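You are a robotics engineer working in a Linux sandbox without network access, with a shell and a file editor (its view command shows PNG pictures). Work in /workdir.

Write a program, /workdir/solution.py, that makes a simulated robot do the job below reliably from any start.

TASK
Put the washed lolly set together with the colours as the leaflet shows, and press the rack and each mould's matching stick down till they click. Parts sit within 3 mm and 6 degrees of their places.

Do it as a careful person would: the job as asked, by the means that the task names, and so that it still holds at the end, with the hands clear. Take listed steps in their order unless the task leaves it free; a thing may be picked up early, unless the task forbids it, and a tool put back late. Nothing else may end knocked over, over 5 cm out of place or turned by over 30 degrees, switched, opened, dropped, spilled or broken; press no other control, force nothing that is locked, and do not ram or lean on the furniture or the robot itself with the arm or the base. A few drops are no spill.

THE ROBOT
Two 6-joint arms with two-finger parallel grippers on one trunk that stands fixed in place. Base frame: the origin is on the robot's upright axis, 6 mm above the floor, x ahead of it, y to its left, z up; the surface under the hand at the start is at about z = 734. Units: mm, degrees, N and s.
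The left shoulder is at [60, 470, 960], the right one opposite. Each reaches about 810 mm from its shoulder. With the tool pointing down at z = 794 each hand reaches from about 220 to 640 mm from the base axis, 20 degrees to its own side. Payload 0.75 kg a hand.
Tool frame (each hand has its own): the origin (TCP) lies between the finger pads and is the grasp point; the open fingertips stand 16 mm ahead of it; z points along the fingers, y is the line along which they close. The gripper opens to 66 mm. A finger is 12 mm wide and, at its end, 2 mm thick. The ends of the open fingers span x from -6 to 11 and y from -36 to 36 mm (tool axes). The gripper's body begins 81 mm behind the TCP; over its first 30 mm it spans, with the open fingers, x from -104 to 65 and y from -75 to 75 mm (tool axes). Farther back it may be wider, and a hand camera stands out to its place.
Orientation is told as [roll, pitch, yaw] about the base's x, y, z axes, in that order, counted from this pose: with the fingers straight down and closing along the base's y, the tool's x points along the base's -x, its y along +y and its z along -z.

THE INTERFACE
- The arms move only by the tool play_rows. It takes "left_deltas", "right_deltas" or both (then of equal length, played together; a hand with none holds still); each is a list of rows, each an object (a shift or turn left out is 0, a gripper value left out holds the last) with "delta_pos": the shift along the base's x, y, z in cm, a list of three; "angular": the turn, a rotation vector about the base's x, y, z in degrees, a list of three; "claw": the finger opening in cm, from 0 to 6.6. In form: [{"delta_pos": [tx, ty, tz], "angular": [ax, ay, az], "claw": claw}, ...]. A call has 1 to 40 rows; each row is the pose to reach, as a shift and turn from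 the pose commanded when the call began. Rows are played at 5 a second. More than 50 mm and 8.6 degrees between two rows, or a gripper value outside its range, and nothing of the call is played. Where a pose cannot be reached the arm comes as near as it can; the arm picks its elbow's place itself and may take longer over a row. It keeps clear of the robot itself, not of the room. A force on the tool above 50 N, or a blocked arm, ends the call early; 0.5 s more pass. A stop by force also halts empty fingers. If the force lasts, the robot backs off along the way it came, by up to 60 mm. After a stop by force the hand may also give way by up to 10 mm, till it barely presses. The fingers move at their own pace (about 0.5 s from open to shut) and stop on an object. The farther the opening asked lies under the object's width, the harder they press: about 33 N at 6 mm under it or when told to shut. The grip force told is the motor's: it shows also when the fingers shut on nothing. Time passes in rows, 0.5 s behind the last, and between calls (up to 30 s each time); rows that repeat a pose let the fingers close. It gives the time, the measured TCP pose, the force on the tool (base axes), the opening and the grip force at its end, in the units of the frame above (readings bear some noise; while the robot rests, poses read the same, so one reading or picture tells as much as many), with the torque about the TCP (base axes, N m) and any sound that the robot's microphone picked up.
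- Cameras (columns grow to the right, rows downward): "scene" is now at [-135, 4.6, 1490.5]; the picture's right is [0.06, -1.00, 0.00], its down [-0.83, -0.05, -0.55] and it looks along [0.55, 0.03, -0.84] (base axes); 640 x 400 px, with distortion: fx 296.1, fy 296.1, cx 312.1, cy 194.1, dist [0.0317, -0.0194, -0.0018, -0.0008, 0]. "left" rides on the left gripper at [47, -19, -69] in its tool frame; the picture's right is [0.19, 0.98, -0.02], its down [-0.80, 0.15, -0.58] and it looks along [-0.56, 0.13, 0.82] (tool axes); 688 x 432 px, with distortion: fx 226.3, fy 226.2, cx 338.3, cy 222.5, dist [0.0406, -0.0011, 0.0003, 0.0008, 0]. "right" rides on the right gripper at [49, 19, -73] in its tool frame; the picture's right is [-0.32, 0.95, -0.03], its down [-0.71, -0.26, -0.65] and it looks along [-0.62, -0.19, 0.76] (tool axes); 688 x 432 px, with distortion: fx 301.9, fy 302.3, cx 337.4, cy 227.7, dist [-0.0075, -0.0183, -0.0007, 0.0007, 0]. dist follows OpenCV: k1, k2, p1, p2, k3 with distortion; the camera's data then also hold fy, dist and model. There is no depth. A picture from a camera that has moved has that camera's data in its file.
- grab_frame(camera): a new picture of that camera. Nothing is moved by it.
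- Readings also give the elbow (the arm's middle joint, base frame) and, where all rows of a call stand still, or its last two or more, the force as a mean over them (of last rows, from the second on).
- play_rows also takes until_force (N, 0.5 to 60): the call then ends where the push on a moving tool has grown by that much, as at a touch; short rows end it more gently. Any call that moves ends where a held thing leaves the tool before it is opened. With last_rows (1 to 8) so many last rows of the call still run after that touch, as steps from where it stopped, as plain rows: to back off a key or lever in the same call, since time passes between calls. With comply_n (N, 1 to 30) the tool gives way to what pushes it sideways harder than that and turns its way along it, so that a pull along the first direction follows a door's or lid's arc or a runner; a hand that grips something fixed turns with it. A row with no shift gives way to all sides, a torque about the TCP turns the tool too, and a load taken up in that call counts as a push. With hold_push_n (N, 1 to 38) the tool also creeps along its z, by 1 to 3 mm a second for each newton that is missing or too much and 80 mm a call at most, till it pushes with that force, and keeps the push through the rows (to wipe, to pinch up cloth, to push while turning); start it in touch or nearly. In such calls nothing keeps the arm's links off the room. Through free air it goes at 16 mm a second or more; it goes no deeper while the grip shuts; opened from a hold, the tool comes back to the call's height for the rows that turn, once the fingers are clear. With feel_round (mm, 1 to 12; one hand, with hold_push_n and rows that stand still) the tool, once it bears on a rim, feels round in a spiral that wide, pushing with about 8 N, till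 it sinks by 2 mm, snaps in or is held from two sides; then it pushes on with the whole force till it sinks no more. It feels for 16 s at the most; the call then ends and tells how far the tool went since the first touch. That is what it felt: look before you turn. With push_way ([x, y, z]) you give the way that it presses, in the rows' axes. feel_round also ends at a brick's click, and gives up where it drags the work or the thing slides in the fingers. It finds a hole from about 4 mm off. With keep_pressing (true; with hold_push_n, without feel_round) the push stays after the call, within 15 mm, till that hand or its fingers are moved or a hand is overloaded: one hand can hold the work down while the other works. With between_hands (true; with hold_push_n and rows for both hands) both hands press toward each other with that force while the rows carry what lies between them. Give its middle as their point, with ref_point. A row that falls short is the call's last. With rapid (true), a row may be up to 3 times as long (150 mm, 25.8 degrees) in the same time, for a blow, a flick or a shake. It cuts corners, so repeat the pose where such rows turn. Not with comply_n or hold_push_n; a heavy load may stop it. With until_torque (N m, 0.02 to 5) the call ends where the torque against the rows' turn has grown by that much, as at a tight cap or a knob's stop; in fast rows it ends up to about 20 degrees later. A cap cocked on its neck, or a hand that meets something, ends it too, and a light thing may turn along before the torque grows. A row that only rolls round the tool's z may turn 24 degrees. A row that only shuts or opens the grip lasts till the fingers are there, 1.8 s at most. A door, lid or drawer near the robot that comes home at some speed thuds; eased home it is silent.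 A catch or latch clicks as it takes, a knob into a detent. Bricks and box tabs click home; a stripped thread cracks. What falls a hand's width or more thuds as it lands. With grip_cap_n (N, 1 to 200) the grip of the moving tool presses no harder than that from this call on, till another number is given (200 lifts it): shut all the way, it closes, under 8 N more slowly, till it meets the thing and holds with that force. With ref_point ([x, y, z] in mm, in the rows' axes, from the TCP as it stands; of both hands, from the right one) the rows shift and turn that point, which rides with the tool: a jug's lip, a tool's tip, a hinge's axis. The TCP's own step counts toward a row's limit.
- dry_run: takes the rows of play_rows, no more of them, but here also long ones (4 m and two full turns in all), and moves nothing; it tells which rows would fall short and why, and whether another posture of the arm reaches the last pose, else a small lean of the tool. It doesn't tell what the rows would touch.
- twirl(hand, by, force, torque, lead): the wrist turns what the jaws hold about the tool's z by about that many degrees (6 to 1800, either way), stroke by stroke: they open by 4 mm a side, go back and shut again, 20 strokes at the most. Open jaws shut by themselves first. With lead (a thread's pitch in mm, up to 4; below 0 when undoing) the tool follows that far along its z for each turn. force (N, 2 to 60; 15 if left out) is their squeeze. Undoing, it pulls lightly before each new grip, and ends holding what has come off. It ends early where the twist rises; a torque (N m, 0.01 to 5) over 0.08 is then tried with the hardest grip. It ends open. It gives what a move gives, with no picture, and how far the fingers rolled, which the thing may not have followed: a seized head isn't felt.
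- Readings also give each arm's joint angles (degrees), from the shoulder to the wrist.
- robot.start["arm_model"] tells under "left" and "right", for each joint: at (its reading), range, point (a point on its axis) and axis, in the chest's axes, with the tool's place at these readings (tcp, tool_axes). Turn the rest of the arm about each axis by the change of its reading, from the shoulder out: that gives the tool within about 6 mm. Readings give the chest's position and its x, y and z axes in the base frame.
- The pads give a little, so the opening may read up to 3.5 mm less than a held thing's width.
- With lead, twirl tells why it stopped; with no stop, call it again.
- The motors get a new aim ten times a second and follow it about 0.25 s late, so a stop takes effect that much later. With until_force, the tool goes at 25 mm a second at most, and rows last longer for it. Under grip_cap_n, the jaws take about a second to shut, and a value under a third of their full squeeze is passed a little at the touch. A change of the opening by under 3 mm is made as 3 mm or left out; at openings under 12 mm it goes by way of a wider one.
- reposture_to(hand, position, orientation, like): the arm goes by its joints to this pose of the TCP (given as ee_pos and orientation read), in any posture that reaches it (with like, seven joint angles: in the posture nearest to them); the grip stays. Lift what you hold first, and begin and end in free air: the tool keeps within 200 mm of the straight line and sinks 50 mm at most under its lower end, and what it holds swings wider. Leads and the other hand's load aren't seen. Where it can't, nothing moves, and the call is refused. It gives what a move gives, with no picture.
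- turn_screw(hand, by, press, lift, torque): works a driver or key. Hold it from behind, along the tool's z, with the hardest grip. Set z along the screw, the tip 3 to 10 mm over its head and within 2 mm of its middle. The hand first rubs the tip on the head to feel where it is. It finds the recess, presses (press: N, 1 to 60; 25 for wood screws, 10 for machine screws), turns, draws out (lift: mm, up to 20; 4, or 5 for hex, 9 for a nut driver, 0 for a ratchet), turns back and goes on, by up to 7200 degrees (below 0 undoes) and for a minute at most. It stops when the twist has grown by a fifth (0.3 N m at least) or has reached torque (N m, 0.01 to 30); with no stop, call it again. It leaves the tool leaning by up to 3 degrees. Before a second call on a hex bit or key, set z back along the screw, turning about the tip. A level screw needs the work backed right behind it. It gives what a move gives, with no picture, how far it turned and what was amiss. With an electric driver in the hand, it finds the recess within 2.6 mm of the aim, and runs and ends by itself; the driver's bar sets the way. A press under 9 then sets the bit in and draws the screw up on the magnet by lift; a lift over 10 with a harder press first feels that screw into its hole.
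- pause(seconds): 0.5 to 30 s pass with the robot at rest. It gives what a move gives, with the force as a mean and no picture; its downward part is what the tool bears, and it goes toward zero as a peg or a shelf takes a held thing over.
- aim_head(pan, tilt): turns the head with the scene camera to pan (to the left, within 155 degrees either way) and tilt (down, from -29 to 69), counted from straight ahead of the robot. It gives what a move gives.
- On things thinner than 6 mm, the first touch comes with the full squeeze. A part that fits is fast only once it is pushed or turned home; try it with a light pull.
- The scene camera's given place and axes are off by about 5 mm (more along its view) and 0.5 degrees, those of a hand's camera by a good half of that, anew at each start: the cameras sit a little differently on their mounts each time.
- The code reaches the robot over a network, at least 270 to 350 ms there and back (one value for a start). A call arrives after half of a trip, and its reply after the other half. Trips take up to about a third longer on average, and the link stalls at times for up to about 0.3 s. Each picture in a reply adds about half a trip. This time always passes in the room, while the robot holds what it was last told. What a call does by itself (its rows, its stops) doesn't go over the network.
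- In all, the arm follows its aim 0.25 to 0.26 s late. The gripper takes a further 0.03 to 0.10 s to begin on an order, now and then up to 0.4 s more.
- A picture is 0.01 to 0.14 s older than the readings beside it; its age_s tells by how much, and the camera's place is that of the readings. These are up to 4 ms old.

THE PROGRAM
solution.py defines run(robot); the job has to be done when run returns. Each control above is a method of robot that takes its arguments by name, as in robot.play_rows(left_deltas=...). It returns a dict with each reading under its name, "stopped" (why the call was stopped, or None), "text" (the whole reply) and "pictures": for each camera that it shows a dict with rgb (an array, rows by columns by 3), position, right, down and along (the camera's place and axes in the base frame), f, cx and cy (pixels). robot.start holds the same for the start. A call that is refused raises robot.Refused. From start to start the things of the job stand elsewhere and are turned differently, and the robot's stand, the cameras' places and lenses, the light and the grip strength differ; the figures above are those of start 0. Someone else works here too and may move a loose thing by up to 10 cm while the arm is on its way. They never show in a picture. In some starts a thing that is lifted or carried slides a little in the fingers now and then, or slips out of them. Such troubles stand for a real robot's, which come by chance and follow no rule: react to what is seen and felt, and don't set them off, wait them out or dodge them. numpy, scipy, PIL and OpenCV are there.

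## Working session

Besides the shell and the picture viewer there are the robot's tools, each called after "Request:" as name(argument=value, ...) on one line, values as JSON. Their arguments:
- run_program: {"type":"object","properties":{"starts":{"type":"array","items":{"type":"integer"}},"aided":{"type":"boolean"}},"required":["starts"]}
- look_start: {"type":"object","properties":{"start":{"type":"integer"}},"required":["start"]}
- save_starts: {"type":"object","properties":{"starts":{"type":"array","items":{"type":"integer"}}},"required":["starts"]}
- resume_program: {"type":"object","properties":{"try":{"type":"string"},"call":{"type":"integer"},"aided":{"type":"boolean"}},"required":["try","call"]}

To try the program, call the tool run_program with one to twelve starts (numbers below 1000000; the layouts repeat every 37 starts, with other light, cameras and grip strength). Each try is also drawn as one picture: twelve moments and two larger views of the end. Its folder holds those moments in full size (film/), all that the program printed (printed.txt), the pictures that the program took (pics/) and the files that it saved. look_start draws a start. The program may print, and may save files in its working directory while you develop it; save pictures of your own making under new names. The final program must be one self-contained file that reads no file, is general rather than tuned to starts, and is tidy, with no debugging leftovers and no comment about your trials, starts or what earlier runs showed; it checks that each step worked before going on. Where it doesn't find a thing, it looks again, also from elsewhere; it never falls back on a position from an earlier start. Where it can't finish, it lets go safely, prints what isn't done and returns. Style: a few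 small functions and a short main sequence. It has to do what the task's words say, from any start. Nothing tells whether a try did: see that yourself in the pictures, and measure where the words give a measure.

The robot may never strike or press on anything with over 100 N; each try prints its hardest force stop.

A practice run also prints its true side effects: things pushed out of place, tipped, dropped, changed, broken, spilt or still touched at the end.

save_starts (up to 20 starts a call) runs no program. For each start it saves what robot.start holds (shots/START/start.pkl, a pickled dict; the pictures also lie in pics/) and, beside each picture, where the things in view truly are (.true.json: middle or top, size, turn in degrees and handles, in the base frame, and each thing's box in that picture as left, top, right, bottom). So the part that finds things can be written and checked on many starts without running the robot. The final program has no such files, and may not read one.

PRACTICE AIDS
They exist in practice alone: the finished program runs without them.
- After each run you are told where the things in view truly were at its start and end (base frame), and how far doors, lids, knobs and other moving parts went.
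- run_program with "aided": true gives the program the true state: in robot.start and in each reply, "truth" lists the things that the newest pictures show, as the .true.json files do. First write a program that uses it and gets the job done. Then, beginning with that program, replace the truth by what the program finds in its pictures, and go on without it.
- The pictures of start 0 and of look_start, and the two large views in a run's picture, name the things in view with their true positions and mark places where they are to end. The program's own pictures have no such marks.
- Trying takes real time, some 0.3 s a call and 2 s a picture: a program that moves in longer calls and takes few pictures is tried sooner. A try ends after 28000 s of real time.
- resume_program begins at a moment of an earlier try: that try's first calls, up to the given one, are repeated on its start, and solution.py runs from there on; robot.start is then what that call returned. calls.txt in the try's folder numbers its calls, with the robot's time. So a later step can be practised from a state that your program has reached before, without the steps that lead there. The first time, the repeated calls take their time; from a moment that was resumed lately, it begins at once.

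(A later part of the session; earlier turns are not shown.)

```bash
cd /workdir && cat src/c_vision.py src/d_kin.py
```

```text
# ---------------------------------------------------------------- pictures and fitting shapes to them

# hue, its spread, and the saturations at which a pixel begins to count and counts fully
COLOURS = {"red": (1, 14, .3, .6), "orange": (23, 11, .4, .7), "yellow": (46, 13, .35, .65),
           "green": (120, 24, .25, .45), "blue": (220, 16, .3, .55), "purple": (272, 26, .2, .4)}


def hue_gap(hue, colour):
    """Difference from a colour's hue, in its spreads."""
    return ((hue - colour[0] + 180) % 360 - 180) / colour[1]


def sample(image, pixels):
    count = pixels[..., 0].size
    rows = np.zeros((count // 500 + 1, 500, 2), np.float32)
    rows.reshape(-1, 2)[:count] = np.clip(pixels, -99, 9999).reshape(-1, 2)
    values = cv2.remap(image, rows, None, cv2.INTER_LINEAR).reshape((-1,) + image.shape[2:])
    return np.float32(values[:count]).reshape(pixels.shape[:-1] + image.shape[2:])


def blur(image, sigma):
    return cv2.GaussianBlur(image, (0, 0), sigma)


class View:
    """An undistorted picture with its camera's pose; `free` tells for each pixel how deep the sight is open."""

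    def __init__(self, picture, balance=1):
        self.lens = np.array([[picture["f"], 0, picture["cx"] - .5], [0, picture["fy"], picture["cy"] - .5], [0, 0, 1]])
        size = picture["rgb"].shape[1::-1]
        maps = cv2.initUndistortRectifyMap(self.lens, np.array(picture["dist"]), None, self.lens, size, cv2.CV_32FC1)
        self.image = blur(cv2.remap(picture["rgb"], *maps, cv2.INTER_CUBIC), .6)
        inside = np.pad(np.full(np.subtract(size[::-1], 6), 3000, np.uint16), 3)
        self.free = np.minimum(inside, cv2.remap(inside, *maps, cv2.INTER_NEAREST))
        self.pose = frame(picture["position"], picture["along"], picture["right"])
        self.balance, self.tints = balance, {}

    def depths(self, points):
        return (points - self.pose[:3, 3]) @ self.pose[:3, 2]

    def pixels(self, points):
        seen = moved(inv(self.pose), points) @ self.lens.T
        return np.where(seen[..., 2:] > 1, seen[..., :2] / np.maximum(seen[..., 2:], 1), -99)

    def shows(self, points):
        return sample(self.free, self.pixels(points)) > np.abs(self.depths(points))

    def behind(self, bodies):
        """The same view with the sight barred by these convex bodies, each given by points."""
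        view = copy.copy(self)
        view.free = self.free.copy()
        bodies = [body[self.depths(body) > 8] for body in bodies]
        for body in sorted(filter(len, bodies), key=lambda body: -self.depths(body).min()):
            hull, depth = cv2.convexHull(np.int32(self.pixels(body).round())), int(self.depths(body).min())
            cv2.polylines(cv2.fillConvexPoly(view.free, hull, depth), [hull], True, depth, 5)
        view.free = np.minimum(view.free, self.free)
        return view

    def tint(self, colour):
        """Saturation of each pixel, in percent, as far as it has this colour's hue."""
        if colour not in self.tints:
            self.tints.clear()
            h, s, v = cv2.split(cv2.cvtColor(np.float32(self.image) * self.balance, cv2.COLOR_RGB2HSV))
            off = np.square(hue_gap(h, colour))
            self.tints[colour] = np.uint8(100 * s * np.exp(-off * off) * np.clip((s * v - 4) / 8, 0, 1))
        return self.tints[colour]

    def likeness(self, colour, pixels):
        """How much these pixels look like a part of this colour, from 0 to 1."""
        pale, vivid = colour[2:]
        return np.clip((sample(self.tint(colour), pixels) / 100 - pale) / (vivid - pale), 0, 1)


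def find_edges(view, shape, pose, reach, colour=None):
    """Matches the shape's edges with the picture's; gives points, pixels, normals and weights (0: not found)."""
    points, tangents, outward, free = shape.outline(moved(inv(pose), view.pose[:3, 3]))
    at, shown = view.pixels(moved(pose, points)), view.shows(moved(pose, points))
    if shown.sum() < 5:
        return points[:0], at[:0], at[:0], np.zeros(0), np.zeros(0)
    points, at, free = points[shown], at[shown], free[shown]
    along = unit(view.pixels(moved(pose, points + .1 * tangents[shown])) - at)
    across = along[:, ::-1] * (1, -1)
    across *= np.sign((across * (view.pixels(moved(pose, points + .1 * outward[shown])) - at)).sum(1))[:, None]
    steps = np.arange(-round(5 * reach) - 3, round(5 * reach) + 4) / 2
    lines = at[:, None] + across[:, None] * steps[:, None]
    profile = sum(sample(view.image, lines + side * along[:, None]) for side in (-1, 0, 1)) / 3
    slope = norm(np.gradient(profile, .5, axis=1), axis=2)
    peak = np.pad((slope[:, 1:-1] >= slope[:, 2:]) & (slope[:, 1:-1] > slope[:, :-2]), ((0, 0), (1, 1)))
    merit = peak * slope ** 2 / (slope ** 2 + 60)
    if colour:
        inner, outer = (sample(view.tint(colour), lines + side * across[:, None]) / 100 for side in (-1.5, 1.5))
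        merit = merit * (np.maximum(inner, outer * ~free[:, None]) > .7 * colour[2])
        merit *= np.where(free[:, None], np.clip(5 * (inner - outer), .3 * (reach < 2), 1), .5 if reach < 2 else .3)
    rows, best = np.arange(len(at)), (merit * np.exp(-(steps / reach) ** 2 / 2)).argmax(1).clip(1, len(steps) - 2)
    before, here, after = (slope[rows, best + k] for k in (-1, 0, 1))
    offset = steps[best] + np.clip((before - after) / np.minimum(before - 2 * here + after, -1e-3), -1, 1) / 4
    return points, at + across * offset[:, None], across, merit[rows, best], np.where(free | (not colour), 1, .3)


def misfit(view, pose, edges):
    points, found, across = edges[:3]
    return ((view.pixels(moved(pose, points)) - found) * across).sum(1)


# how far a fit may shift and turn a pose along and about its axes
FREE = np.array([12., 12, 12, 12, 12, 12])
FLAT = np.array([12, 12, 1e-3, 1e-3, 1e-3, 12])
NUDGES = np.vstack([np.zeros(6), np.eye(6) / 100])


def fit(views, shape, pose, colour=None, reaches=(5, 3, 2, 1.4, 1, 1), freedom=FREE, axes=None):
    """Draws the pose onto the pictures' edges; also gives the share of the visible edges that then match."""
    axes = pose @ shift(*shape.middle) if axes is None else axes
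    offset, change = inv(axes) @ pose, np.zeros(6)
    for reach in reaches:
        matches = [(view, find_edges(view, shape, pose, reach, colour)) for view in views]
        weight, due = np.hstack([[[], []]] + [edges[3:] for _, edges in matches])
        if weight.sum() < 10:
            return pose, 0.0
        errors = np.array([np.concatenate([misfit(view, nudged, edges) for view, edges in matches])
                           for nudged in axes @ twist(change + NUDGES) @ offset])
        slopes, step, stiffness = (errors[1:] - errors[0]) * 100, np.zeros(6), np.diag((3 * reach / freedom) ** 2)
        for _ in range(5):
            left = errors[0] + step @ slopes
            pull = slopes * weight / (1 + (left / (.5 * reach)) ** 2)
            step = -np.linalg.solve(pull @ slopes.T + stiffness, pull @ errors[0] + stiffness @ change)
        change += step
        pose = axes @ twist(change) @ offset
    return pose, np.average((np.abs(left) < 1.2 * reach) & (weight > .12), weights=due)


def refit(views, shape, pose, colour, freedom=FREE, fine=1.5):
    """The best of several fits from about this pose, since a single one can catch on the wrong edge of a rim."""
    def fit_from(start, *reaches):
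        return fit(views, shape, start, colour, (*reaches, 1.9, 1.9, fine, fine), freedom, axes)

    axes = shift(*moved(pose, shape.middle))
    best = best_match([fit_from(pose, 8, 5, 4, 3), fit_from(pose)])
    if .2 < best[1] < .8:
        best = best_match([best] + [fit_from(shift(3 * x, 3 * y) @ best[0], 1.9) for x, y in CORNERS])
    return best


def best_match(fits):
    return max(fits, key=lambda found: found[1])


def best_views(views, points, count, colour=None):
    """The views that show most of these points, and of the colour at them, from nearest and from different sides."""
    rays, chosen = np.array([view.pose[:3, 3] for view in views]) - points.mean(0), []
    worth = np.array([view.shows(points).mean() ** 2 for view in views]) / norm(rays, axis=1) ** 1.5
    if colour:
        worth *= [np.mean(view.likeness(colour, view.pixels(points)) > .1) for view in views]
    while len(chosen) < count and worth.max() > 0:
        best = worth.argmax()
        chosen.append(views[best])
        worth *= 1 - .8 * np.exp(-(norm(unit(rays) - unit(rays[best]), axis=1) / .4) ** 2)
        worth[best] = 0
    return chosen


def colour_volume(views, colour, cells):
    """For each cell of space: how well the views that show it, the near ones above all, agree on this colour."""
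    if len(cells) > 8:
        return np.concatenate([colour_volume(views, colour, half) for half in np.array_split(cells, 2)])
    total, weights, count = np.zeros((3,) + cells.shape[:-1], np.float32)
    for view in views:
        pixels, rays = view.pixels(cells), cells - view.pose[:3, 3]
        shown = sample(view.free, pixels) > np.abs(rays @ view.pose[:3, 2])
        weight = shown / (np.einsum("...i,...i", rays, rays) / 200 ** 2 + .5)
        total += weight * np.log(view.likeness(colour, pixels) + .08)
        weights += weight
        count += shown
    return np.exp(total / (weights + 1e-9)) * (count >= min(2, len(views)))


def peaks(values, spacing, count):
    """Indexes of the highest local maxima."""
    where = np.argwhere((values == ndimage.maximum_filter(values, spacing)) & (values > 0))
    return [tuple(index) for index in where[np.argsort(-values[tuple(where.T)])[:count]]]


def attitudes():
    """Turns spread over all the ways that a part with a half-turn symmetry can lie."""
    return np.array([turn(Z, heading) @ turn(X, tilt) @ turn(Z, roll)
                     for tilt in np.linspace(0, 180, 14)
                     for heading in np.linspace(0, 360, max(1, round(26 * np.sin(np.radians(tilt)))), endpoint=False)
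                     for roll in np.arange(0, 180, 30)])


ATTITUDES = attitudes()


def pose_guesses(views, shape, colour, centre, count, cell=3.0, half=30):
    """Poses near the centre that fill the shape with its colour and leave the space around it free."""
    axis = np.arange(-half, half + 1)
    volume = colour_volume(views, colour, centre + cell * lattice(axis, axis, axis))
    volume = np.uint8(200 * ndimage.gaussian_filter(volume, .7)).ravel()
    strides = len(axis) ** np.array([2, 1, 0])
    shifts = lattice(*[np.arange(-6, 7, 2)] * 3).reshape(-1, 3)
    shifts = shifts[norm(shifts, axis=1) < 6.5]

    def filling(points):
        cells = np.rint((points - shape.middle) @ ATTITUDES[:, :3, :3].transpose(0, 2, 1) / cell).astype(int) @ strides
        return np.array([volume[cells + start].mean(1) for start in (shifts + half) @ strides])

    score = filling(shape.core) - .7 * filling(shape.halo)
    guesses = []
    for i in np.argsort(-score.max(0)):
        pose = shift(*centre + cell * shifts[score[:, i].argmax()]) @ ATTITUDES[i] @ shift(*-shape.middle)
        if all(pose[:3, 2] @ other[:3, 2] < .9 or abs(pose[:3, 0] @ other[:3, 0]) < .7 for other in guesses):
            guesses.append(pose)
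            yield pose
        if len(guesses) == count:
            return


NEARBY = lattice(*[np.arange(-16, 17, 8)] * 3).reshape(-1, 3)


def find_near(views, shape, colour, centre, likely):
    """Pose and match of a coloured part that lies in any way about this place; the likely poses are tried first."""
    best = shift(*centre), 0.0
    for guess in itertools.chain(likely, pose_guesses(views, shape, colour, centre, 7)):
        best = best_match([best, fit(views, shape, guess, colour, (5, 4, 3, 2, 1.4, 1))])
        if best[1] > .75:
            break
    rolls = [0, 90] if .3 < best[1] < .75 else [0]
    return best_match(refit(views, shape, start, colour, fine=1) for start in best[0] @ turn(Z, rolls))


def hue_at(views, points, colour):
    """The usual hue at these points, among the pixels that are roughly of this colour."""
    seen = [sample(view.image, view.pixels(points))[view.shows(points)] * view.balance for view in views]
    h, s, _ = cv2.cvtColor(np.concatenate(seen)[None], cv2.COLOR_RGB2HSV)[0].T
    gaps = hue_gap(h, colour)
    return colour[0] + colour[1] * float(np.median(np.r_[0, gaps[(np.abs(gaps) < 2.5) & (s > colour[2])]]))


def white_balance(views, points):
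    """Gains of red, green and blue that make these points grey."""
    grey = np.median(np.concatenate([sample(view.image, view.pixels(points))[view.shows(points)] for view in views]), 0)
    return grey.mean() / grey


def colour_spots(views, colour, low, high, count, cell=6.0):
    """Places in a box where something of this colour and of about a part's size lies."""
    cells = lattice(*[np.arange(a, b, cell) for a, b in zip(low, high)])
    volume = ndimage.gaussian_filter(colour_volume(views, colour, cells) - .08, 11 / cell, mode="constant")
    blobs = volume - ndimage.gaussian_filter(volume, (27 / cell, 27 / cell, 0)).clip(0)
    return [cells[index] for index in peaks(blobs - .03, 7, count)]


# the stretch of the table that is mapped: its corner, the size of a cell, and the number of cells along x and y
MAP_CORNER, MAP_CELL, MAP_SIZE = (180, -600), 3, (216, 400)


def from_above(view, image, level):
    """What an image of this view shows on the level plane at this height."""
    to = inv(view.pose)
    warp = view.lens @ np.c_[to[:3, :2] * MAP_CELL, moved(to, np.r_[MAP_CORNER, level])]
    return cv2.warpPerspective(image, warp, MAP_SIZE, flags=cv2.INTER_LINEAR | cv2.WARP_INVERSE_MAP)


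def open_sight(view):
    return np.float32(cv2.erode(view.free, np.ones((11, 11))) > 2000)


def flat_guesses(views, shape, level, count):
    """Upright poses at which the shape's low edges run along edges of the pictures."""
    field = 0
    for view in views:
        dy, dx = np.gradient(blur(from_above(view, np.log(np.float32(view.image) + 12), level + 6), .7), axis=(0, 1))
        grain = ((dx + 1j * dy) ** 2).sum(2)
        field = field + grain / (np.abs(grain) + .002) * from_above(view, open_sight(view), level + 6)
    field = np.fft.fft2(ndimage.gaussian_filter(field, 1))
    low = shape.wanted & shape.sharp & (shape.points[:, 2] < 17) & (np.abs(shape.tangents[:, 2]) < .1)
    turns, scores = turn(Z, np.arange(0, 180, 3)), []
    for pose in turns:
        stamp = np.zeros_like(field)
        columns, rows, _ = np.rint(moved(pose, shape.points[low]) / MAP_CELL).astype(int).T
        np.add.at(stamp, (rows, columns), -(moved(pose, shape.tangents[low]) @ (1, 1j, 0)) ** 2)
        scores.append(np.float32(np.fft.ifft2(field * np.fft.fft2(stamp).conj()).real))
    best = np.argmax(scores, 0)
    return [shift(*MAP_CORNER, level) @ shift(MAP_CELL * column, MAP_CELL * row) @ turns[best[row, column]]
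            for row, column in peaks(np.max(scores, 0), 11, count)]


def find_flat(views, shape, level, freedom=FLAT):
    """Pose and match of a large part where it lies flat at this height."""
    return best_match(fit(best_views(views, moved(guess, shape.core), 6), shape, guess, freedom=freedom)
                      for guess in flat_guesses(views, shape, level, 5))


def texture(view):
    """Features of each pixel that change little with the camera and its exposure, weighted by the sight's steepness."""
    r, g, b = cv2.split(np.log(np.float32(view.image) + 12))
    image = np.dstack([(r + g + b) / 5, (r - b) * .7, (g - (r + b) / 2) * .8])
    edge = np.sqrt(sum((slope ** 2).sum(2) for slope in np.gradient(blur(image, .8), axis=(0, 1))))
    edge /= blur(edge, 3) + .006
    band = blur(image, 1.3) - blur(image, 3)
    band /= np.sqrt(blur((band ** 2).sum(2), 3) + .012 ** 2)[..., None]
    features = band[..., 0], band[..., 1] - .6 * band[..., 2], 1.5 * (blur(edge, .8) - blur(edge, 3)), 1 + 0 * edge
    rows, columns = np.indices(edge.shape)
    rays = unit(np.dstack([columns, rows, 1 + 0 * rows]) @ inv(view.lens).T) @ view.pose[:3, :3].T
    return np.int8(np.rint(np.dstack(features).clip(-3, 3) * (40 * open_sight(view) * rays[..., 2] ** 2)[..., None]))


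def agreement_at(views, textures, level):
    """For each cell of a level plane: how alike it looks in the views, and in how many it is seen."""
    total, squares = np.zeros((2,) + MAP_SIZE[::-1] + (4,), np.float32)
    for view, features in zip(views, textures):
        if view.pose[2, 3] > level + 25:
            seen = from_above(view, np.float32(features), level) / 40
            total += seen
            cv2.accumulateSquare(seen, squares)
    pairs = total ** 2 - squares
    return pairs @ np.float32([1, 1, 1, 0]) / (pairs[..., 3] + 6), np.uint8(total[..., 3] * 5)


def relief(views, table):
    """Points in space on whose look the views agree: the edges and marks of all that stands on the table."""
    textures, levels = [texture(view) for view in views], np.arange(table - 9, table + 250, MAP_CELL)
    agreement, count = (np.zeros((len(levels), *MAP_SIZE[::-1]), kind) for kind in (np.float32, np.uint8))
    for i, level in enumerate(levels):
        agreement[i], count[i] = agreement_at(views, textures, level)
    del textures
    ndimage.gaussian_filter(agreement, (.6, 1.2, 1.2), output=agreement)
    best = (agreement == ndimage.maximum_filter(agreement, (7, 1, 1))) & (agreement > .22)
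    best &= agreement > ndimage.maximum_filter(agreement, (15, 5, 5)) * .75
    points = np.argwhere(best)[:, ::-1] * MAP_CELL + np.r_[MAP_CORNER, levels[0]]
    return points[unrivalled(views, points, agreement[best] * np.sqrt(count[best]))]


def unrivalled(views, points, strength):
    """Which points are seen often, and mostly with no far stronger one on the same line of sight."""
    beaten, seen = np.zeros((2, len(points)))
    for view in views:
        shown, strongest = view.shows(points), np.zeros(view.free.shape, np.float32)
        columns, rows = view.pixels(points[shown]).round().astype(int).T
        np.maximum.at(strongest, (rows, columns), strength[shown])
        beaten[shown] += strength[shown] < .7 * cv2.dilate(strongest, np.ones((5, 5)))[rows, columns]
        seen += shown
    return (beaten < .4 * seen) & (seen >= 4)


# ---------------------------------------------------------------- arm kinematics

UPPER_ARM, FOREARM, HAND_LENGTH = (59.55, 0, 300), 300, 199.8
JOINT_LOW = np.array([-60, -70, 22, -165, 12, -170])
JOINT_HIGH = np.array([100, 68.5, 150, 165, 121, 170])


def shoulder(side):
    """Side is 1 for the left arm and -1 for the right one."""
    return np.array([60., 470 * side, 960])


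def links(side, joints):
    """Poses of the elbow, the wrist and the tool for one set of joint angles or a stack of them."""
    q = np.moveaxis(np.asarray(joints, float), -1, 0)
    elbow = shift(*shoulder(side)) @ turn(Z, -side * q[0]) @ turn(Y, q[1]) @ shift(*UPPER_ARM) @ turn(Y, q[2])
    wrist = elbow @ shift(z=FOREARM) @ turn(Z, -side * q[3]) @ turn(Y, q[4])
    return elbow, wrist, wrist @ turn(Z, -side * q[5]) @ shift(z=HAND_LENGTH)


def tool_pose(side, joints):
    return links(side, joints)[2]


def joint_angles(side, pose):
    """Joint angles for one tool pose or a stack of them; NaN where the arm is too short."""
    wrist = pose[..., :3, 3] - HAND_LENGTH * pose[..., :3, 2] - shoulder(side)
    upper, span, crook = norm(UPPER_ARM), norm(wrist, axis=-1), np.arctan2(UPPER_ARM[0], UPPER_ARM[2])
    x, y, z = np.moveaxis(wrist, -1, 0)
    at_shoulder = np.arccos(np.clip((upper ** 2 + span ** 2 - FOREARM ** 2) / (2 * upper * span), -1, 1))
    at_elbow = np.arccos(np.clip((upper ** 2 + FOREARM ** 2 - span ** 2) / (2 * upper * FOREARM), -1, 1))
    pan, lift, bend = np.degrees([np.arctan2(y, x), np.arctan2(np.hypot(x, y), z) - at_shoulder - crook,
                                  np.pi - at_elbow + crook])
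    rest = np.swapaxes(turn(Z, pan) @ turn(Y, lift + bend), -1, -2) @ pose
    roll, nod, spin = np.degrees([np.arctan2(rest[..., 1, 2], rest[..., 0, 2]), np.arccos(rest[..., 2, 2].clip(-1, 1)),
                                  np.arctan2(rest[..., 2, 1], -rest[..., 2, 0])])
    joints = np.stack([-side * pan, lift, bend, -side * roll, nod, -side * spin], -1)
    return np.where((span < upper + FOREARM)[..., None], joints, np.nan)


def leeway(joints):
    """How many degrees the joints keep from their limits; negative where the pose is out of reach."""
    return np.nan_to_num(np.minimum(joints - JOINT_LOW, JOINT_HIGH - joints).min(-1), nan=-99)


PAD, FINGERTIP = 3, 16  # x of the pads' middle and z of their ends, in the tool's frame
# cuts across a finger: z, x from, x to, and its inner and outer side counted from the pad
FINGER = np.array([(16, -2, 8, 0, 2.5), (-22, -9.5, 16, 2, 17), (-42, -14, 24, 3, 21), (-52, -17, 31, 3, 25),
                   (-68, -16, 20, 3, 27)])
# balls (x, y, z, radius) that fill the hand behind its fingers
PALM = np.array([(4, y, -88, 25) for y in (-58, -29, 0, 29, 58)] + [(52, y, -83, 18) for y in (-18, 18)]
                + [(-92, y, -116, 29) for y in (-10, 10)]
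                + [(-55, 0, -120, 26), (0, 0, -125, 42), (0, 0, -165, 38), (0, 0, -200, 42)], float)
BALL = unit(lattice(*[(-1, -.3, .3, 1)] * 3).reshape(-1, 3))


def finger_bodies(width):
    """Corners of the convex pieces of both fingers at this opening."""
    return np.array([[(x, side * (width / 2 + y), cut[0]) for cut in cuts for x in cut[1:3] for y in cut[3:]]
                     for cuts in zip(FINGER, FINGER[1:]) for side in (-1, 1)])


def hand_balls(width):
    """Balls that fill the whole hand at this opening, or at each of many."""
    balls = []
    for z in (14.5, 10, 4, -3, -12, -23, -37, -52):
        x0, x1, inner, outer = (np.interp(-z, -FINGER[:, 0], column) for column in FINGER.T[1:])
        radius = (outer - inner) / 2
        balls += [(x, inner + radius, z, radius) for x in np.linspace(x0 + radius, x1 - radius, 3 if z > 0 else 2)]
    finger = balls + np.multiply.outer(width, [(0, .5, 0, 0)])
    return np.concatenate([finger, finger * (1, -1, 1, 1), PALM + 0 * finger[..., :1, :]], -2)


def moved_balls(pose, balls):
    centres = moved(pose, balls[..., :3])
    return np.concatenate([centres, balls[..., 3:] + 0 * centres[..., :1]], -1)


def gap_between(balls, others):
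    """Least gap between one set of balls, or each of many sets, and another set."""
    centres = np.array_split(balls[..., :3].reshape(-1, 3), balls.size // 20000 + 1)
    gaps = np.concatenate([(cdist(some, others[:, :3]) - others[:, 3]).min(1) for some in centres])
    return (gaps.reshape(balls.shape[:-1]) - balls[..., 3]).min(-1)


# ---------------------------------------------------------------- moving an arm
```

```bash
cd /workdir && cat src/e_arm.py src/f_bench.py
```

```text
class Mishap(Exception):
    """A step did not work out."""


def eased(rows):
    return (1 - np.cos(np.arange(1, rows + 1) / rows * np.pi)) / 2


def between(start, end, shares):
    """Poses at these shares of the straight way from one pose to another."""
    return start @ twist(np.outer(shares, untwist(inv(start) @ end)))


class Arm:
    """One arm. Its readings are off by constant errors, and its joints trail their aim by the friction's play."""

    STIFFNESS = np.array([2500, 4800, 4200, 1000, 1500, 500])  # N mm for a degree of each joint

    def __init__(self, robot, name):
        self.robot, self.name, self.side = robot, name, 1 if name == "left" else -1
        self.errors = np.zeros((3, 6))  # of the joints, of the camera's mount, of the arm's foot
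        self.other = self.load = self.hold = self.grasp = None  # hold is the pose of the load in the tool's frame
        self.clicks, self.balance = 0, 1
        self.note(robot.start)
        self.mount = inv(self.read) @ View(robot.start["pictures"][name]).pose
        self.sight = frame(self.mount[:3, 3], (12, 0, FINGERTIP) - self.mount[:3, 3], X)  # past the open fingers
        self.rest = frame((310, 470 * self.side, 1060), -Z, -X)
        self.claw = 66
        self.restart()

    def restart(self):
        """Takes up the aim of an arm that stands where it was stopped; the hand hangs a little under that aim."""
        self.aim = shift(z=10) @ self.read @ twist((0, 0, 0, 1.1 * self.side, -.5, 0))
        self.trail, self.falling = np.nan_to_num(self.joints - joint_angles(self.side, self.aim)), np.zeros(6, bool)

    def note(self, reply):
        self.read = shift(*reply[self.name + "_ee_pos"])
        self.read[:3, :3] = Rotation.from_euler("xyz", reply[self.name + "_orientation"], True).as_matrix() * (-1, 1, -1)
        self.width, self.force = reply[self.name + "_gripper_width"], np.array(reply[self.name + "_contact_force"])
        self.joints = joint_angles(self.side, self.read)
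        self.clicks += "snap" in reply.get("text", "")
        if self.load:
            self.load.pose = self.pose @ self.hold

    def foot(self):
        return shift(*shoulder(self.side)) @ twist(self.errors[2]) @ shift(*-shoulder(self.side))

    def joints_for(self, pose):
        return joint_angles(self.side, inv(self.foot()) @ pose) - self.errors[0]

    def pose_for(self, joints):
        return self.foot() @ tool_pose(self.side, joints + self.errors[0])

    def eye_for(self, joints):
        return self.pose_for(joints) @ self.mount @ twist(self.errors[1])

    @property
    def pose(self):
        return self.pose_for(self.joints)

    def balls(self, joints=None, width=None):
        """Balls that fill the arm as it stands, or at other joint angles and openings."""
        joints = self.joints if joints is None else joints
        elbow, _, tool = (self.foot() @ link for link in links(self.side, joints + self.errors[0]))
        forearm = moved_balls(elbow, np.array([(0, 0, z, 38.) for z in range(0, FOREARM, 45)]))
        upper_arm = forearm[..., :1, :] + np.c_[.2:1:.2] * (np.r_[shoulder(self.side), 55] - forearm[..., :1, :])
        hand = moved_balls(tool, hand_balls(max(self.width, self.claw) if width is None else width))
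        return np.concatenate([hand, forearm, upper_arm], -2)

    def bodies(self):
        return [ball[:3] + ball[3] * BALL for ball in self.balls()]

    def look(self):
        return self.aligned(self.picture())

    def picture(self):
        view = View(self.robot.grab_frame(camera=self.name)["pictures"][self.name])
        view.joints, view.width = joint_angles(self.side, view.pose @ inv(self.mount)), self.width
        return view.behind(self.other.bodies())

    def aligned(self, view):
        """A picture of this hand with the camera's true pose and the fingers masked."""
        view.pose, view.balance = self.eye_for(view.joints), self.balance
        return view.behind(moved(self.pose_for(view.joints), finger_bodies(view.width)))

    def play(self, aims):
        """Commands these poses, with more between them where a row would be too long."""
        counts = [int(np.divide(apart(*pair), (46, 8)).max()) + 1 for pair in zip([self.aim, *aims], aims)]
        aims = np.concatenate([between(start, end, np.arange(1, count + 1) / count)
                               for start, end, count in zip([self.aim, *aims], aims, counts)])
        for part in np.array_split(aims, (len(aims) + 39) // 40):
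            rows = [{"delta_pos": list((aim - self.aim)[:3, 3] / 10), "angular": list(untwist(aim @ inv(self.aim))[3:]),
                     "claw": min(self.claw, 66) / 10} for aim in part]
            try:
                reply = self.robot.play_rows(**{self.name + "_deltas": rows})
            except self.robot.Refused as refusal:
                raise Mishap(f"the {self.name} arm refuses: {refusal}")
            self.note(reply)
            self.aim = part[-1]
            if reply["stopped"] or "out of reach" in reply["text"]:
                self.restart()
                raise Mishap(f"the {self.name} arm stopped: {reply['stopped'] or 'out of reach'}")
            if self.load and self.width < 2.5:
                raise Mishap(f"the {self.load.name} has slipped out")

    def slack(self, joints):
        """How far each joint's aim has to turn back before the joint follows."""
        reach = norm((links(self.side, joints)[1][:3, 3] - shoulder(self.side))[:2])
        return np.array([.22, .0046 * reach, .85, .2, .4, .15])

    def follow(self, path, touching=False):
        """Moves through these joint angles, aiming beyond them by what each joint trails."""
        if np.isnan(path).any():
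            raise Mishap(f"the {self.name} arm is too short")
        aims, last = [], self.joints
        for joints in path:
            going = np.abs(joints - last) > .03
            self.falling, last = np.where(going, joints < last, self.falling), np.where(going, joints, last)
            aims.append(joints - self.trail - self.falling * self.slack(joints))
        self.play(tool_pose(self.side, aims + aims[-1:]))
        if not touching:
            if apart(self.pose, self.pose_for(path[-1]))[0] > 9: print('  LAG', self.name, self.pose[:3, 3] - self.pose_for(path[-1])[:3, 3], len(path), self.force, REC.n)  # dev
            if apart(self.pose, self.pose_for(path[-1]))[0] > 20:
                raise Mishap(f"the {self.name} arm is held up")
            self.trail += self.joints - path[-1]

    def swing(self, route, pace=1.0, touching=False):
        """Moves along a route of joint angles at a steady pace of the tool."""
        poses = tool_pose(self.side, route)
        rows = np.cumsum([0] + [np.divide(apart(*pair), (26, 4.6)).max() + 1e-3 for pair in zip(poses, poses[1:])])
        steps = rows[-1] * eased(int(rows[-1] / pace) + 2)
        self.follow(np.array([np.interp(steps, rows, angles) for angles in route.T]).T, touching)

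    def slide(self, goal, pace=12, touching=False):
        """Moves the tool straight to a pose, by about `pace` mm a row."""
        rows = int(np.multiply(apart(self.pose, goal), (1, 4)).max() / pace) + 1
        self.follow(self.joints_for(between(self.pose, goal, eased(rows))), touching)

    def settle(self, goal, within, point=np.eye(4)):
        """Nudges the joints until a point that rides with the tool is at its goal; shuns turning stiff joints back."""
        def error(joints):
            pose = self.pose_for(joints) @ point
            return np.r_[(pose - goal)[:3, 3], untwist(pose @ inv(goal))[3:]] / within

        trail = self.trail.copy()
        for _ in range(8):
            joints, miss = self.joints, error(self.joints)
            if apart(self.pose_for(joints + self.trail - trail), self.pose)[0] > 14:
                self.trail = trail
                raise Mishap(f"something is in the {self.name} hand's way")
            if norm(miss) < 1:
                return
            slopes = np.array([error(joints + nudge) - miss for nudge in NUDGES[1:]]) * 100
            cost = np.full(6, .5)
            for _ in range(3):
                step = -np.linalg.solve(slopes @ slopes.T + np.diag(cost), slopes @ miss)
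                cost[((step < 0) != self.falling) & (np.abs(step) < .2 * self.slack(joints))] = 1e4
            self.follow([joints + .85 * step])

    def press(self, forces):
        """Presses straight down, harder and harder until a click, and eases off; tells whether it clicked."""
        start, clicks = self.aim, self.clicks
        lever = (tool_pose(self.side, self.joints + NUDGES[1:]) - self.read)[:, 2, 3] / np.radians(.01)
        for force in forces:
            self.play([tool_pose(self.side, joint_angles(self.side, start) - lever * force / self.STIFFNESS)] * 2)
            if self.clicks > clicks:
                break
        self.play([start])
        return self.clicks > clicks

    def grip(self, claw):
        self.claw = claw
        self.play([self.aim] * 2)


# ---------------------------------------------------------------- what stands on the table, and ways around it


class Part:
    """A piece of the set; `colour` is a tuple like those in COLOURS, and `match` tells how surely it was seen."""

    def __init__(self, kind, pose, colour=None, match=1.0):
        self.kind, self.shape, self.name = kind, kind.shape, kind.name
        self.pose, self.colour, self.match = pose, colour, match
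        self.base = self.seat = None  # the part that it belongs on, and its pose in that part's frame
        self.placed, self.to_press, self.tried = False, bool(kind.crown), []

    def homes(self):
        return self.base.pose @ self.seat @ turn(Z, [0, 180])

    def points(self):
        return moved(self.pose, self.shape.points)

    def middle(self):
        return moved(self.pose, self.shape.middle)

    def miss(self):
        """How far the part's rim lies from where it belongs, as a shift and a turn."""
        rim = shift(z=self.shape.points[self.kind.top.wanted, 2].min())
        return untwist(inv(nearest_turn(self.homes()[0], self.pose) @ rim) @ self.pose @ rim)

    def visible_shape(self):
        return self.kind.top if self.base and norm(self.miss()[:3]) < 14 else self.shape


class Bench:
    """The arms, the parts of the set, the table's height, and points on everything else that stands there."""

    DECK = np.array([200, 900, 833])  # upper front corner of the robot's own body

    def __init__(self, robot):
        self.robot, self.arms = robot, (Arm(robot, "left"), Arm(robot, "right"))
        self.arms[0].other, self.arms[1].other = self.arms[::-1]
        self.table, self.scale, self.balance, self.parts, self.block = 738, 1.0, 1, [], np.zeros((0, 3))
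        unseen = lattice(np.arange(240, 700, 15), np.arange(-700, 700, 15), np.arange(125, 320, 15)).reshape(-1, 3)
        x, y, z = unseen.T  # until it has looked, the robot reckons with low things in front and tall ones behind
        self.clutter = cKDTree(unseen[(z < 130) | (x > 620 - .2 * np.abs(y))] + self.table * Z)

    def overview(self):
        view = View(self.robot.grab_frame(camera="scene")["pictures"]["scene"], self.balance)
        return view.behind(self.arms[0].bodies() + self.arms[1].bodies())

    def points(self, without=()):
        return np.vstack([self.block] + [part.points() for part in self.found(without)])

    def screen(self):
        """Points on the sticks' block, as far as it stands so high that it hides things."""
        return self.block[self.block[:, 2] > self.table + 36]

    def found(self, without=()):
        return [part for part in self.parts if part.pose is not None and part not in without]

    def area(self, places):
        return area_of(self.spread)(places)

    def holder(self, part):
        return next((arm for arm in self.arms if arm.load is part), None)

    def update(self, part, pose):
        """Notes where a part has been seen; what is fixed to the rack goes with it."""
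        part.pose, part.match = pose if part.pose is None else nearest_turn(pose, part.pose), 1.0
        if self.holder(part):
            self.holder(part).hold = inv(self.holder(part).pose) @ part.pose
        if part is self.rack and part.placed:
            self.stand.pose = part.pose @ inv(part.seat)
            for other in self.parts:
                if other.placed and other.base is part:
                    other.pose = other.homes()[0]

    def gaps(self, balls, without=()):
        """For each set of balls: its least gap to the table, the robot's body and the parts, and that to the clutter."""
        centres, radii = balls[..., :3], balls[..., 3]
        known = cKDTree(self.points(without)).query(centres, distance_upper_bound=80)[0]
        known = np.min([known, centres[..., 2] - self.table, norm((centres - self.DECK).clip(0), axis=-1) - 25], 0)
        return (known - radii).min(-1), (self.clutter.query(centres, distance_upper_bound=80)[0] - radii).min(-1)


def route_gaps(bench, arm, route):
    """Least gap of the arm and its load to anything, at each step of a route."""
    balls = arm.balls(route)
    if arm.load:
        core = arm.load.shape.core
        balls = np.concatenate([balls, moved_balls(arm.pose_for(route) @ arm.hold, np.insert(core, 3, 2, 1))], 1)
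    return np.min([*bench.gaps(balls, [arm.load]), gap_between(balls, arm.other.balls()) - 10], 0)


# what is added to the joint angles half way: first the arm is raised more and more, then it swerves in all ways
DETOURS = np.vstack([np.outer((0, 5, 10, 18, 28, 40), (0, -1, 0, 0, 0, 0)),
                     np.random.default_rng(0).normal((0, -.5, 0, 0, 0, 0), (1, 1, 1, 2, 2, 2), (90, 6)) * np.c_[6:24:.2]])


def clear_route(bench, arm, pose):
    """Joint angles on a way to this tool pose that keeps clear of everything; None if there is none."""
    share = np.linspace(0, 1, 31)
    direct = arm.joints + np.outer(np.r_[0, eased(30)], arm.joints_for(pose) - arm.joints)
    for detour in DETOURS if np.isfinite(direct).all() else ():
        route = direct + np.outer(np.sin(np.pi * share), detour)
        route = route.clip(np.minimum(direct, JOINT_LOW), np.maximum(direct, JOINT_HIGH))
        gaps = route_gaps(bench, arm, route)
        if (gaps > np.minimum(gaps[0] - 2 + 20 * share, gaps[-1] - 2 + 20 * share[::-1]).clip(max=15)).all():
            return route


def travel(bench, arm, *poses):
    """Takes the tool through free air to the first of these poses that it can; an empty other hand makes way."""
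    for pose in poses:
        route = clear_route(bench, arm, pose)
        if not arm.other.load and (route is None or gap_between(arm.balls(route[-1]), arm.other.balls()) < 15):
            way = clear_route(bench, arm.other, arm.other.rest)
            if way is not None:
                arm.other.swing(way)
                route = clear_route(bench, arm, pose)
        if route is not None:
            return arm.swing(route)
    raise Mishap(f"the {arm.name} arm finds no free way")


def withdraw(bench):
    for arm in bench.arms:
        travel(bench, arm, arm.rest)


# ---------------------------------------------------------------- looking

SIGHTS = combined(turn(Z, np.arange(0, 360, 30)), turn(Y, [168, 152, 136, 120]), turn(Z, np.arange(0, 360, 30)))


def viewpoints(bench, arm, target, distance, sights=SIGHTS):
    """Joint angles in free air at which the camera sees the target beside its fingers, and the lines of sight."""
    joints, lines = arm.joints_for(shift(*target) @ sights @ shift(z=-distance) @ inv(arm.sight)), sights[:, :3, 2]
    screened = cKDTree(bench.screen()).query(target - lines[:, None] * np.c_[24:200:6])[0].min(1) < 12
    good = (leeway(joints) > 6) & ~screened
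    if good.any():
        balls = arm.balls(joints[good], 66)
        from_other = gap_between(balls, arm.other.balls()) if arm.other.load else np.inf
        good[good] = (np.minimum(*bench.gaps(balls)) > 22) & (from_other > 30)
    return joints[good], lines[good]


def look_around(bench, arm, target, distance, count):
    """Views of a place from different sides, as far as the arm finds any."""
    (joints, lines), views = viewpoints(bench, arm, target, distance), []
    arm.claw = 66
    while len(joints) and len(views) < count:
        costs = norm(joints - arm.joints, axis=1) + 150 * lines[:, 2]
        travel(bench, arm, *arm.pose_for(joints[np.argsort(costs)[:4]]))
        views.append(arm.look())
        fresh = lines @ unit(target - views[-1].pose[:3, 3]) < np.cos(np.radians(24))
        joints, lines = joints[fresh], lines[fresh]
    return views


def varied_pictures(bench, arm, target, count):
    """Pictures of a place in postures that differ much, taken in the order that turns the wrist least."""
    joints = viewpoints(bench, arm, target, 295)[0]
    joints = joints[(leeway(joints) > 12) & (np.abs(joints[:, 5] - 50) < 110) & (np.abs(joints[:, 3]) < 70)]
    spread, chosen = joints / joints.std(0), [0]
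    while len(chosen) <= min(count, len(joints)):
        chosen.append(cdist(spread, spread[chosen[1:] or chosen]).min(1).argmax())
    for goal in sorted(joints[chosen[1:]], key=lambda angles: angles[5]):
        travel(bench, arm, arm.pose_for(goal))
        yield arm.picture()


def survey_pictures(bench, arm, middle):
    """Pictures from a zigzag path over the table on this arm's side of the middle."""
    steps = np.arange(300, 730, 60)
    for i, x in enumerate([*steps, *steps[::-1]]):
        place = shift(x, middle + arm.side * ((330 if i < len(steps) else 140) + 55 * (-1) ** i), bench.table)
        heading = np.degrees(np.arctan2(*(place[:3, 3] - shoulder(arm.side))[1::-1]))
        sights = turn(Z, heading) @ turn(Y, np.arange(176, 125, -4)) @ turn(Z, .7 * heading)
        for joints in viewpoints(bench, arm, place[:3, 3], 330, sights)[0][:1]:
            travel(bench, arm, arm.pose_for(joints))
            yield arm.picture()


def rack_sightings(bench, arm, pictures, rack):
    """Joint angles, and the pose before the camera that a rack of the usual size would have, for each picture of it."""
    shape = Shape(RACK, seen_above=4)
    for view in map(arm.aligned, pictures):
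        if view.shows(moved(rack, shape.core)).mean() > .7:
            guess, = flat_guesses([view], shape, bench.table, 1)
            pose, match = fit([view], shape, nearest_turn(guess, rack), None, (8, 5, 3, 2, 1.4, 1, 1), 3 * FREE)
            if match > .78 and apart(pose, rack)[0] < 70:
                yield view.joints, inv(view.pose) @ pose


def nearest_turn(pose, other):
    """The pose or its half turn, whichever lies nearer to the other; all parts look the same both ways."""
    return pose if pose[:3, 0] @ other[:3, 0] > 0 else pose @ turn(Z, 180)


def calibrate(bench, sightings, rack):
    """Finds the arms' errors, the set's scale and the rack's pose that make all sightings of the rack agree."""
    usual = np.tile([1, 1, 1, 3, 2, 3, 2, 2, 4, .2, .2, .2, 2.5, 2.5, .5, .3, .3, .01], 2)

    def misses(values):
        pose, misses = rack @ shift(*values[:3]) @ turn(Z, values[3]), []
        for arm, errors, seen in zip(bench.arms, values[5:].reshape(2, 3, 6), sightings):
            arm.errors, (joints, poses) = errors, map(np.array, zip(*seen))
            poses[:, :3, 3] *= 1 + values[4] / 100
            misses += [untwist(miss) * (5, 5, 5, 20, 20, 20) for miss in inv(pose) @ arm.eye_for(joints) @ poses]
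        return np.ravel(misses)

    values = least_squares(lambda values: np.r_[misses(values), values[5:] / usual], np.zeros(41), loss="soft_l1",
                           f_scale=3).x
    print('CAL', [len(s) for s in sightings], misses(values).reshape(-1, 6).std(0), values[:5])  # dev
    if misses(values).std() > 4:
        misses(0 * values)
        raise Mishap("the pictures of the rack don't agree")
    bench.scale, bench.table = 1 + values[4] / 100, rack[2, 3] + values[2]
    return rack @ shift(*values[:3]) @ turn(Z, values[3])


def spot_rack(bench):
    """The rack's rough pose and the head camera's view of it; the head turns until it shows."""
    for pan in (20, -20, 0, 0):
        view = bench.overview()
        rack, match = find_flat([view], Shape(RACK, seen_above=4), bench.table, FLAT + (20, 20, 60, 0, 0, 0))
        if match > .75:
            ray = (rack - view.pose)[:3, 3]
            return shift(*ray * (bench.table - rack[2, 3]) / ray[2]) @ rack, view
        bench.robot.aim_head(pan=pan, tilt=55)
    raise Mishap("the rack is not in sight")


def take_bearings(bench):
    """Calibrates both arms on the rack; gives the rack's pose and views of the whole table."""
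    withdraw(bench)
    rack, view = spot_rack(bench)
    pictures, sightings = [], []
    bench.middle = rack[1, 3]
    for arm in bench.arms:
        pictures.append([*survey_pictures(bench, arm, bench.middle), *varied_pictures(bench, arm, rack[:3, 3], 8)])
        sightings.append(list(rack_sightings(bench, arm, pictures[-1], rack)))
        travel(bench, arm, arm.rest)
    if min(map(len, sightings)) < 6:
        raise Mishap("the hands' cameras don't make out the rack")
    rack = calibrate(bench, sightings, rack)
    plate = moved(rack, lattice(range(-80, 81, 10), (-54, -6, 6, 54), [5]).reshape(-1, 3) * bench.scale)
    bench.balance = white_balance([view], plate)
    for arm, views in zip(bench.arms, pictures):
        arm.balance = white_balance(map(arm.aligned, views), plate)
    return rack, [arm.aligned(view) for arm, views in zip(bench.arms, pictures) for view in views]
```

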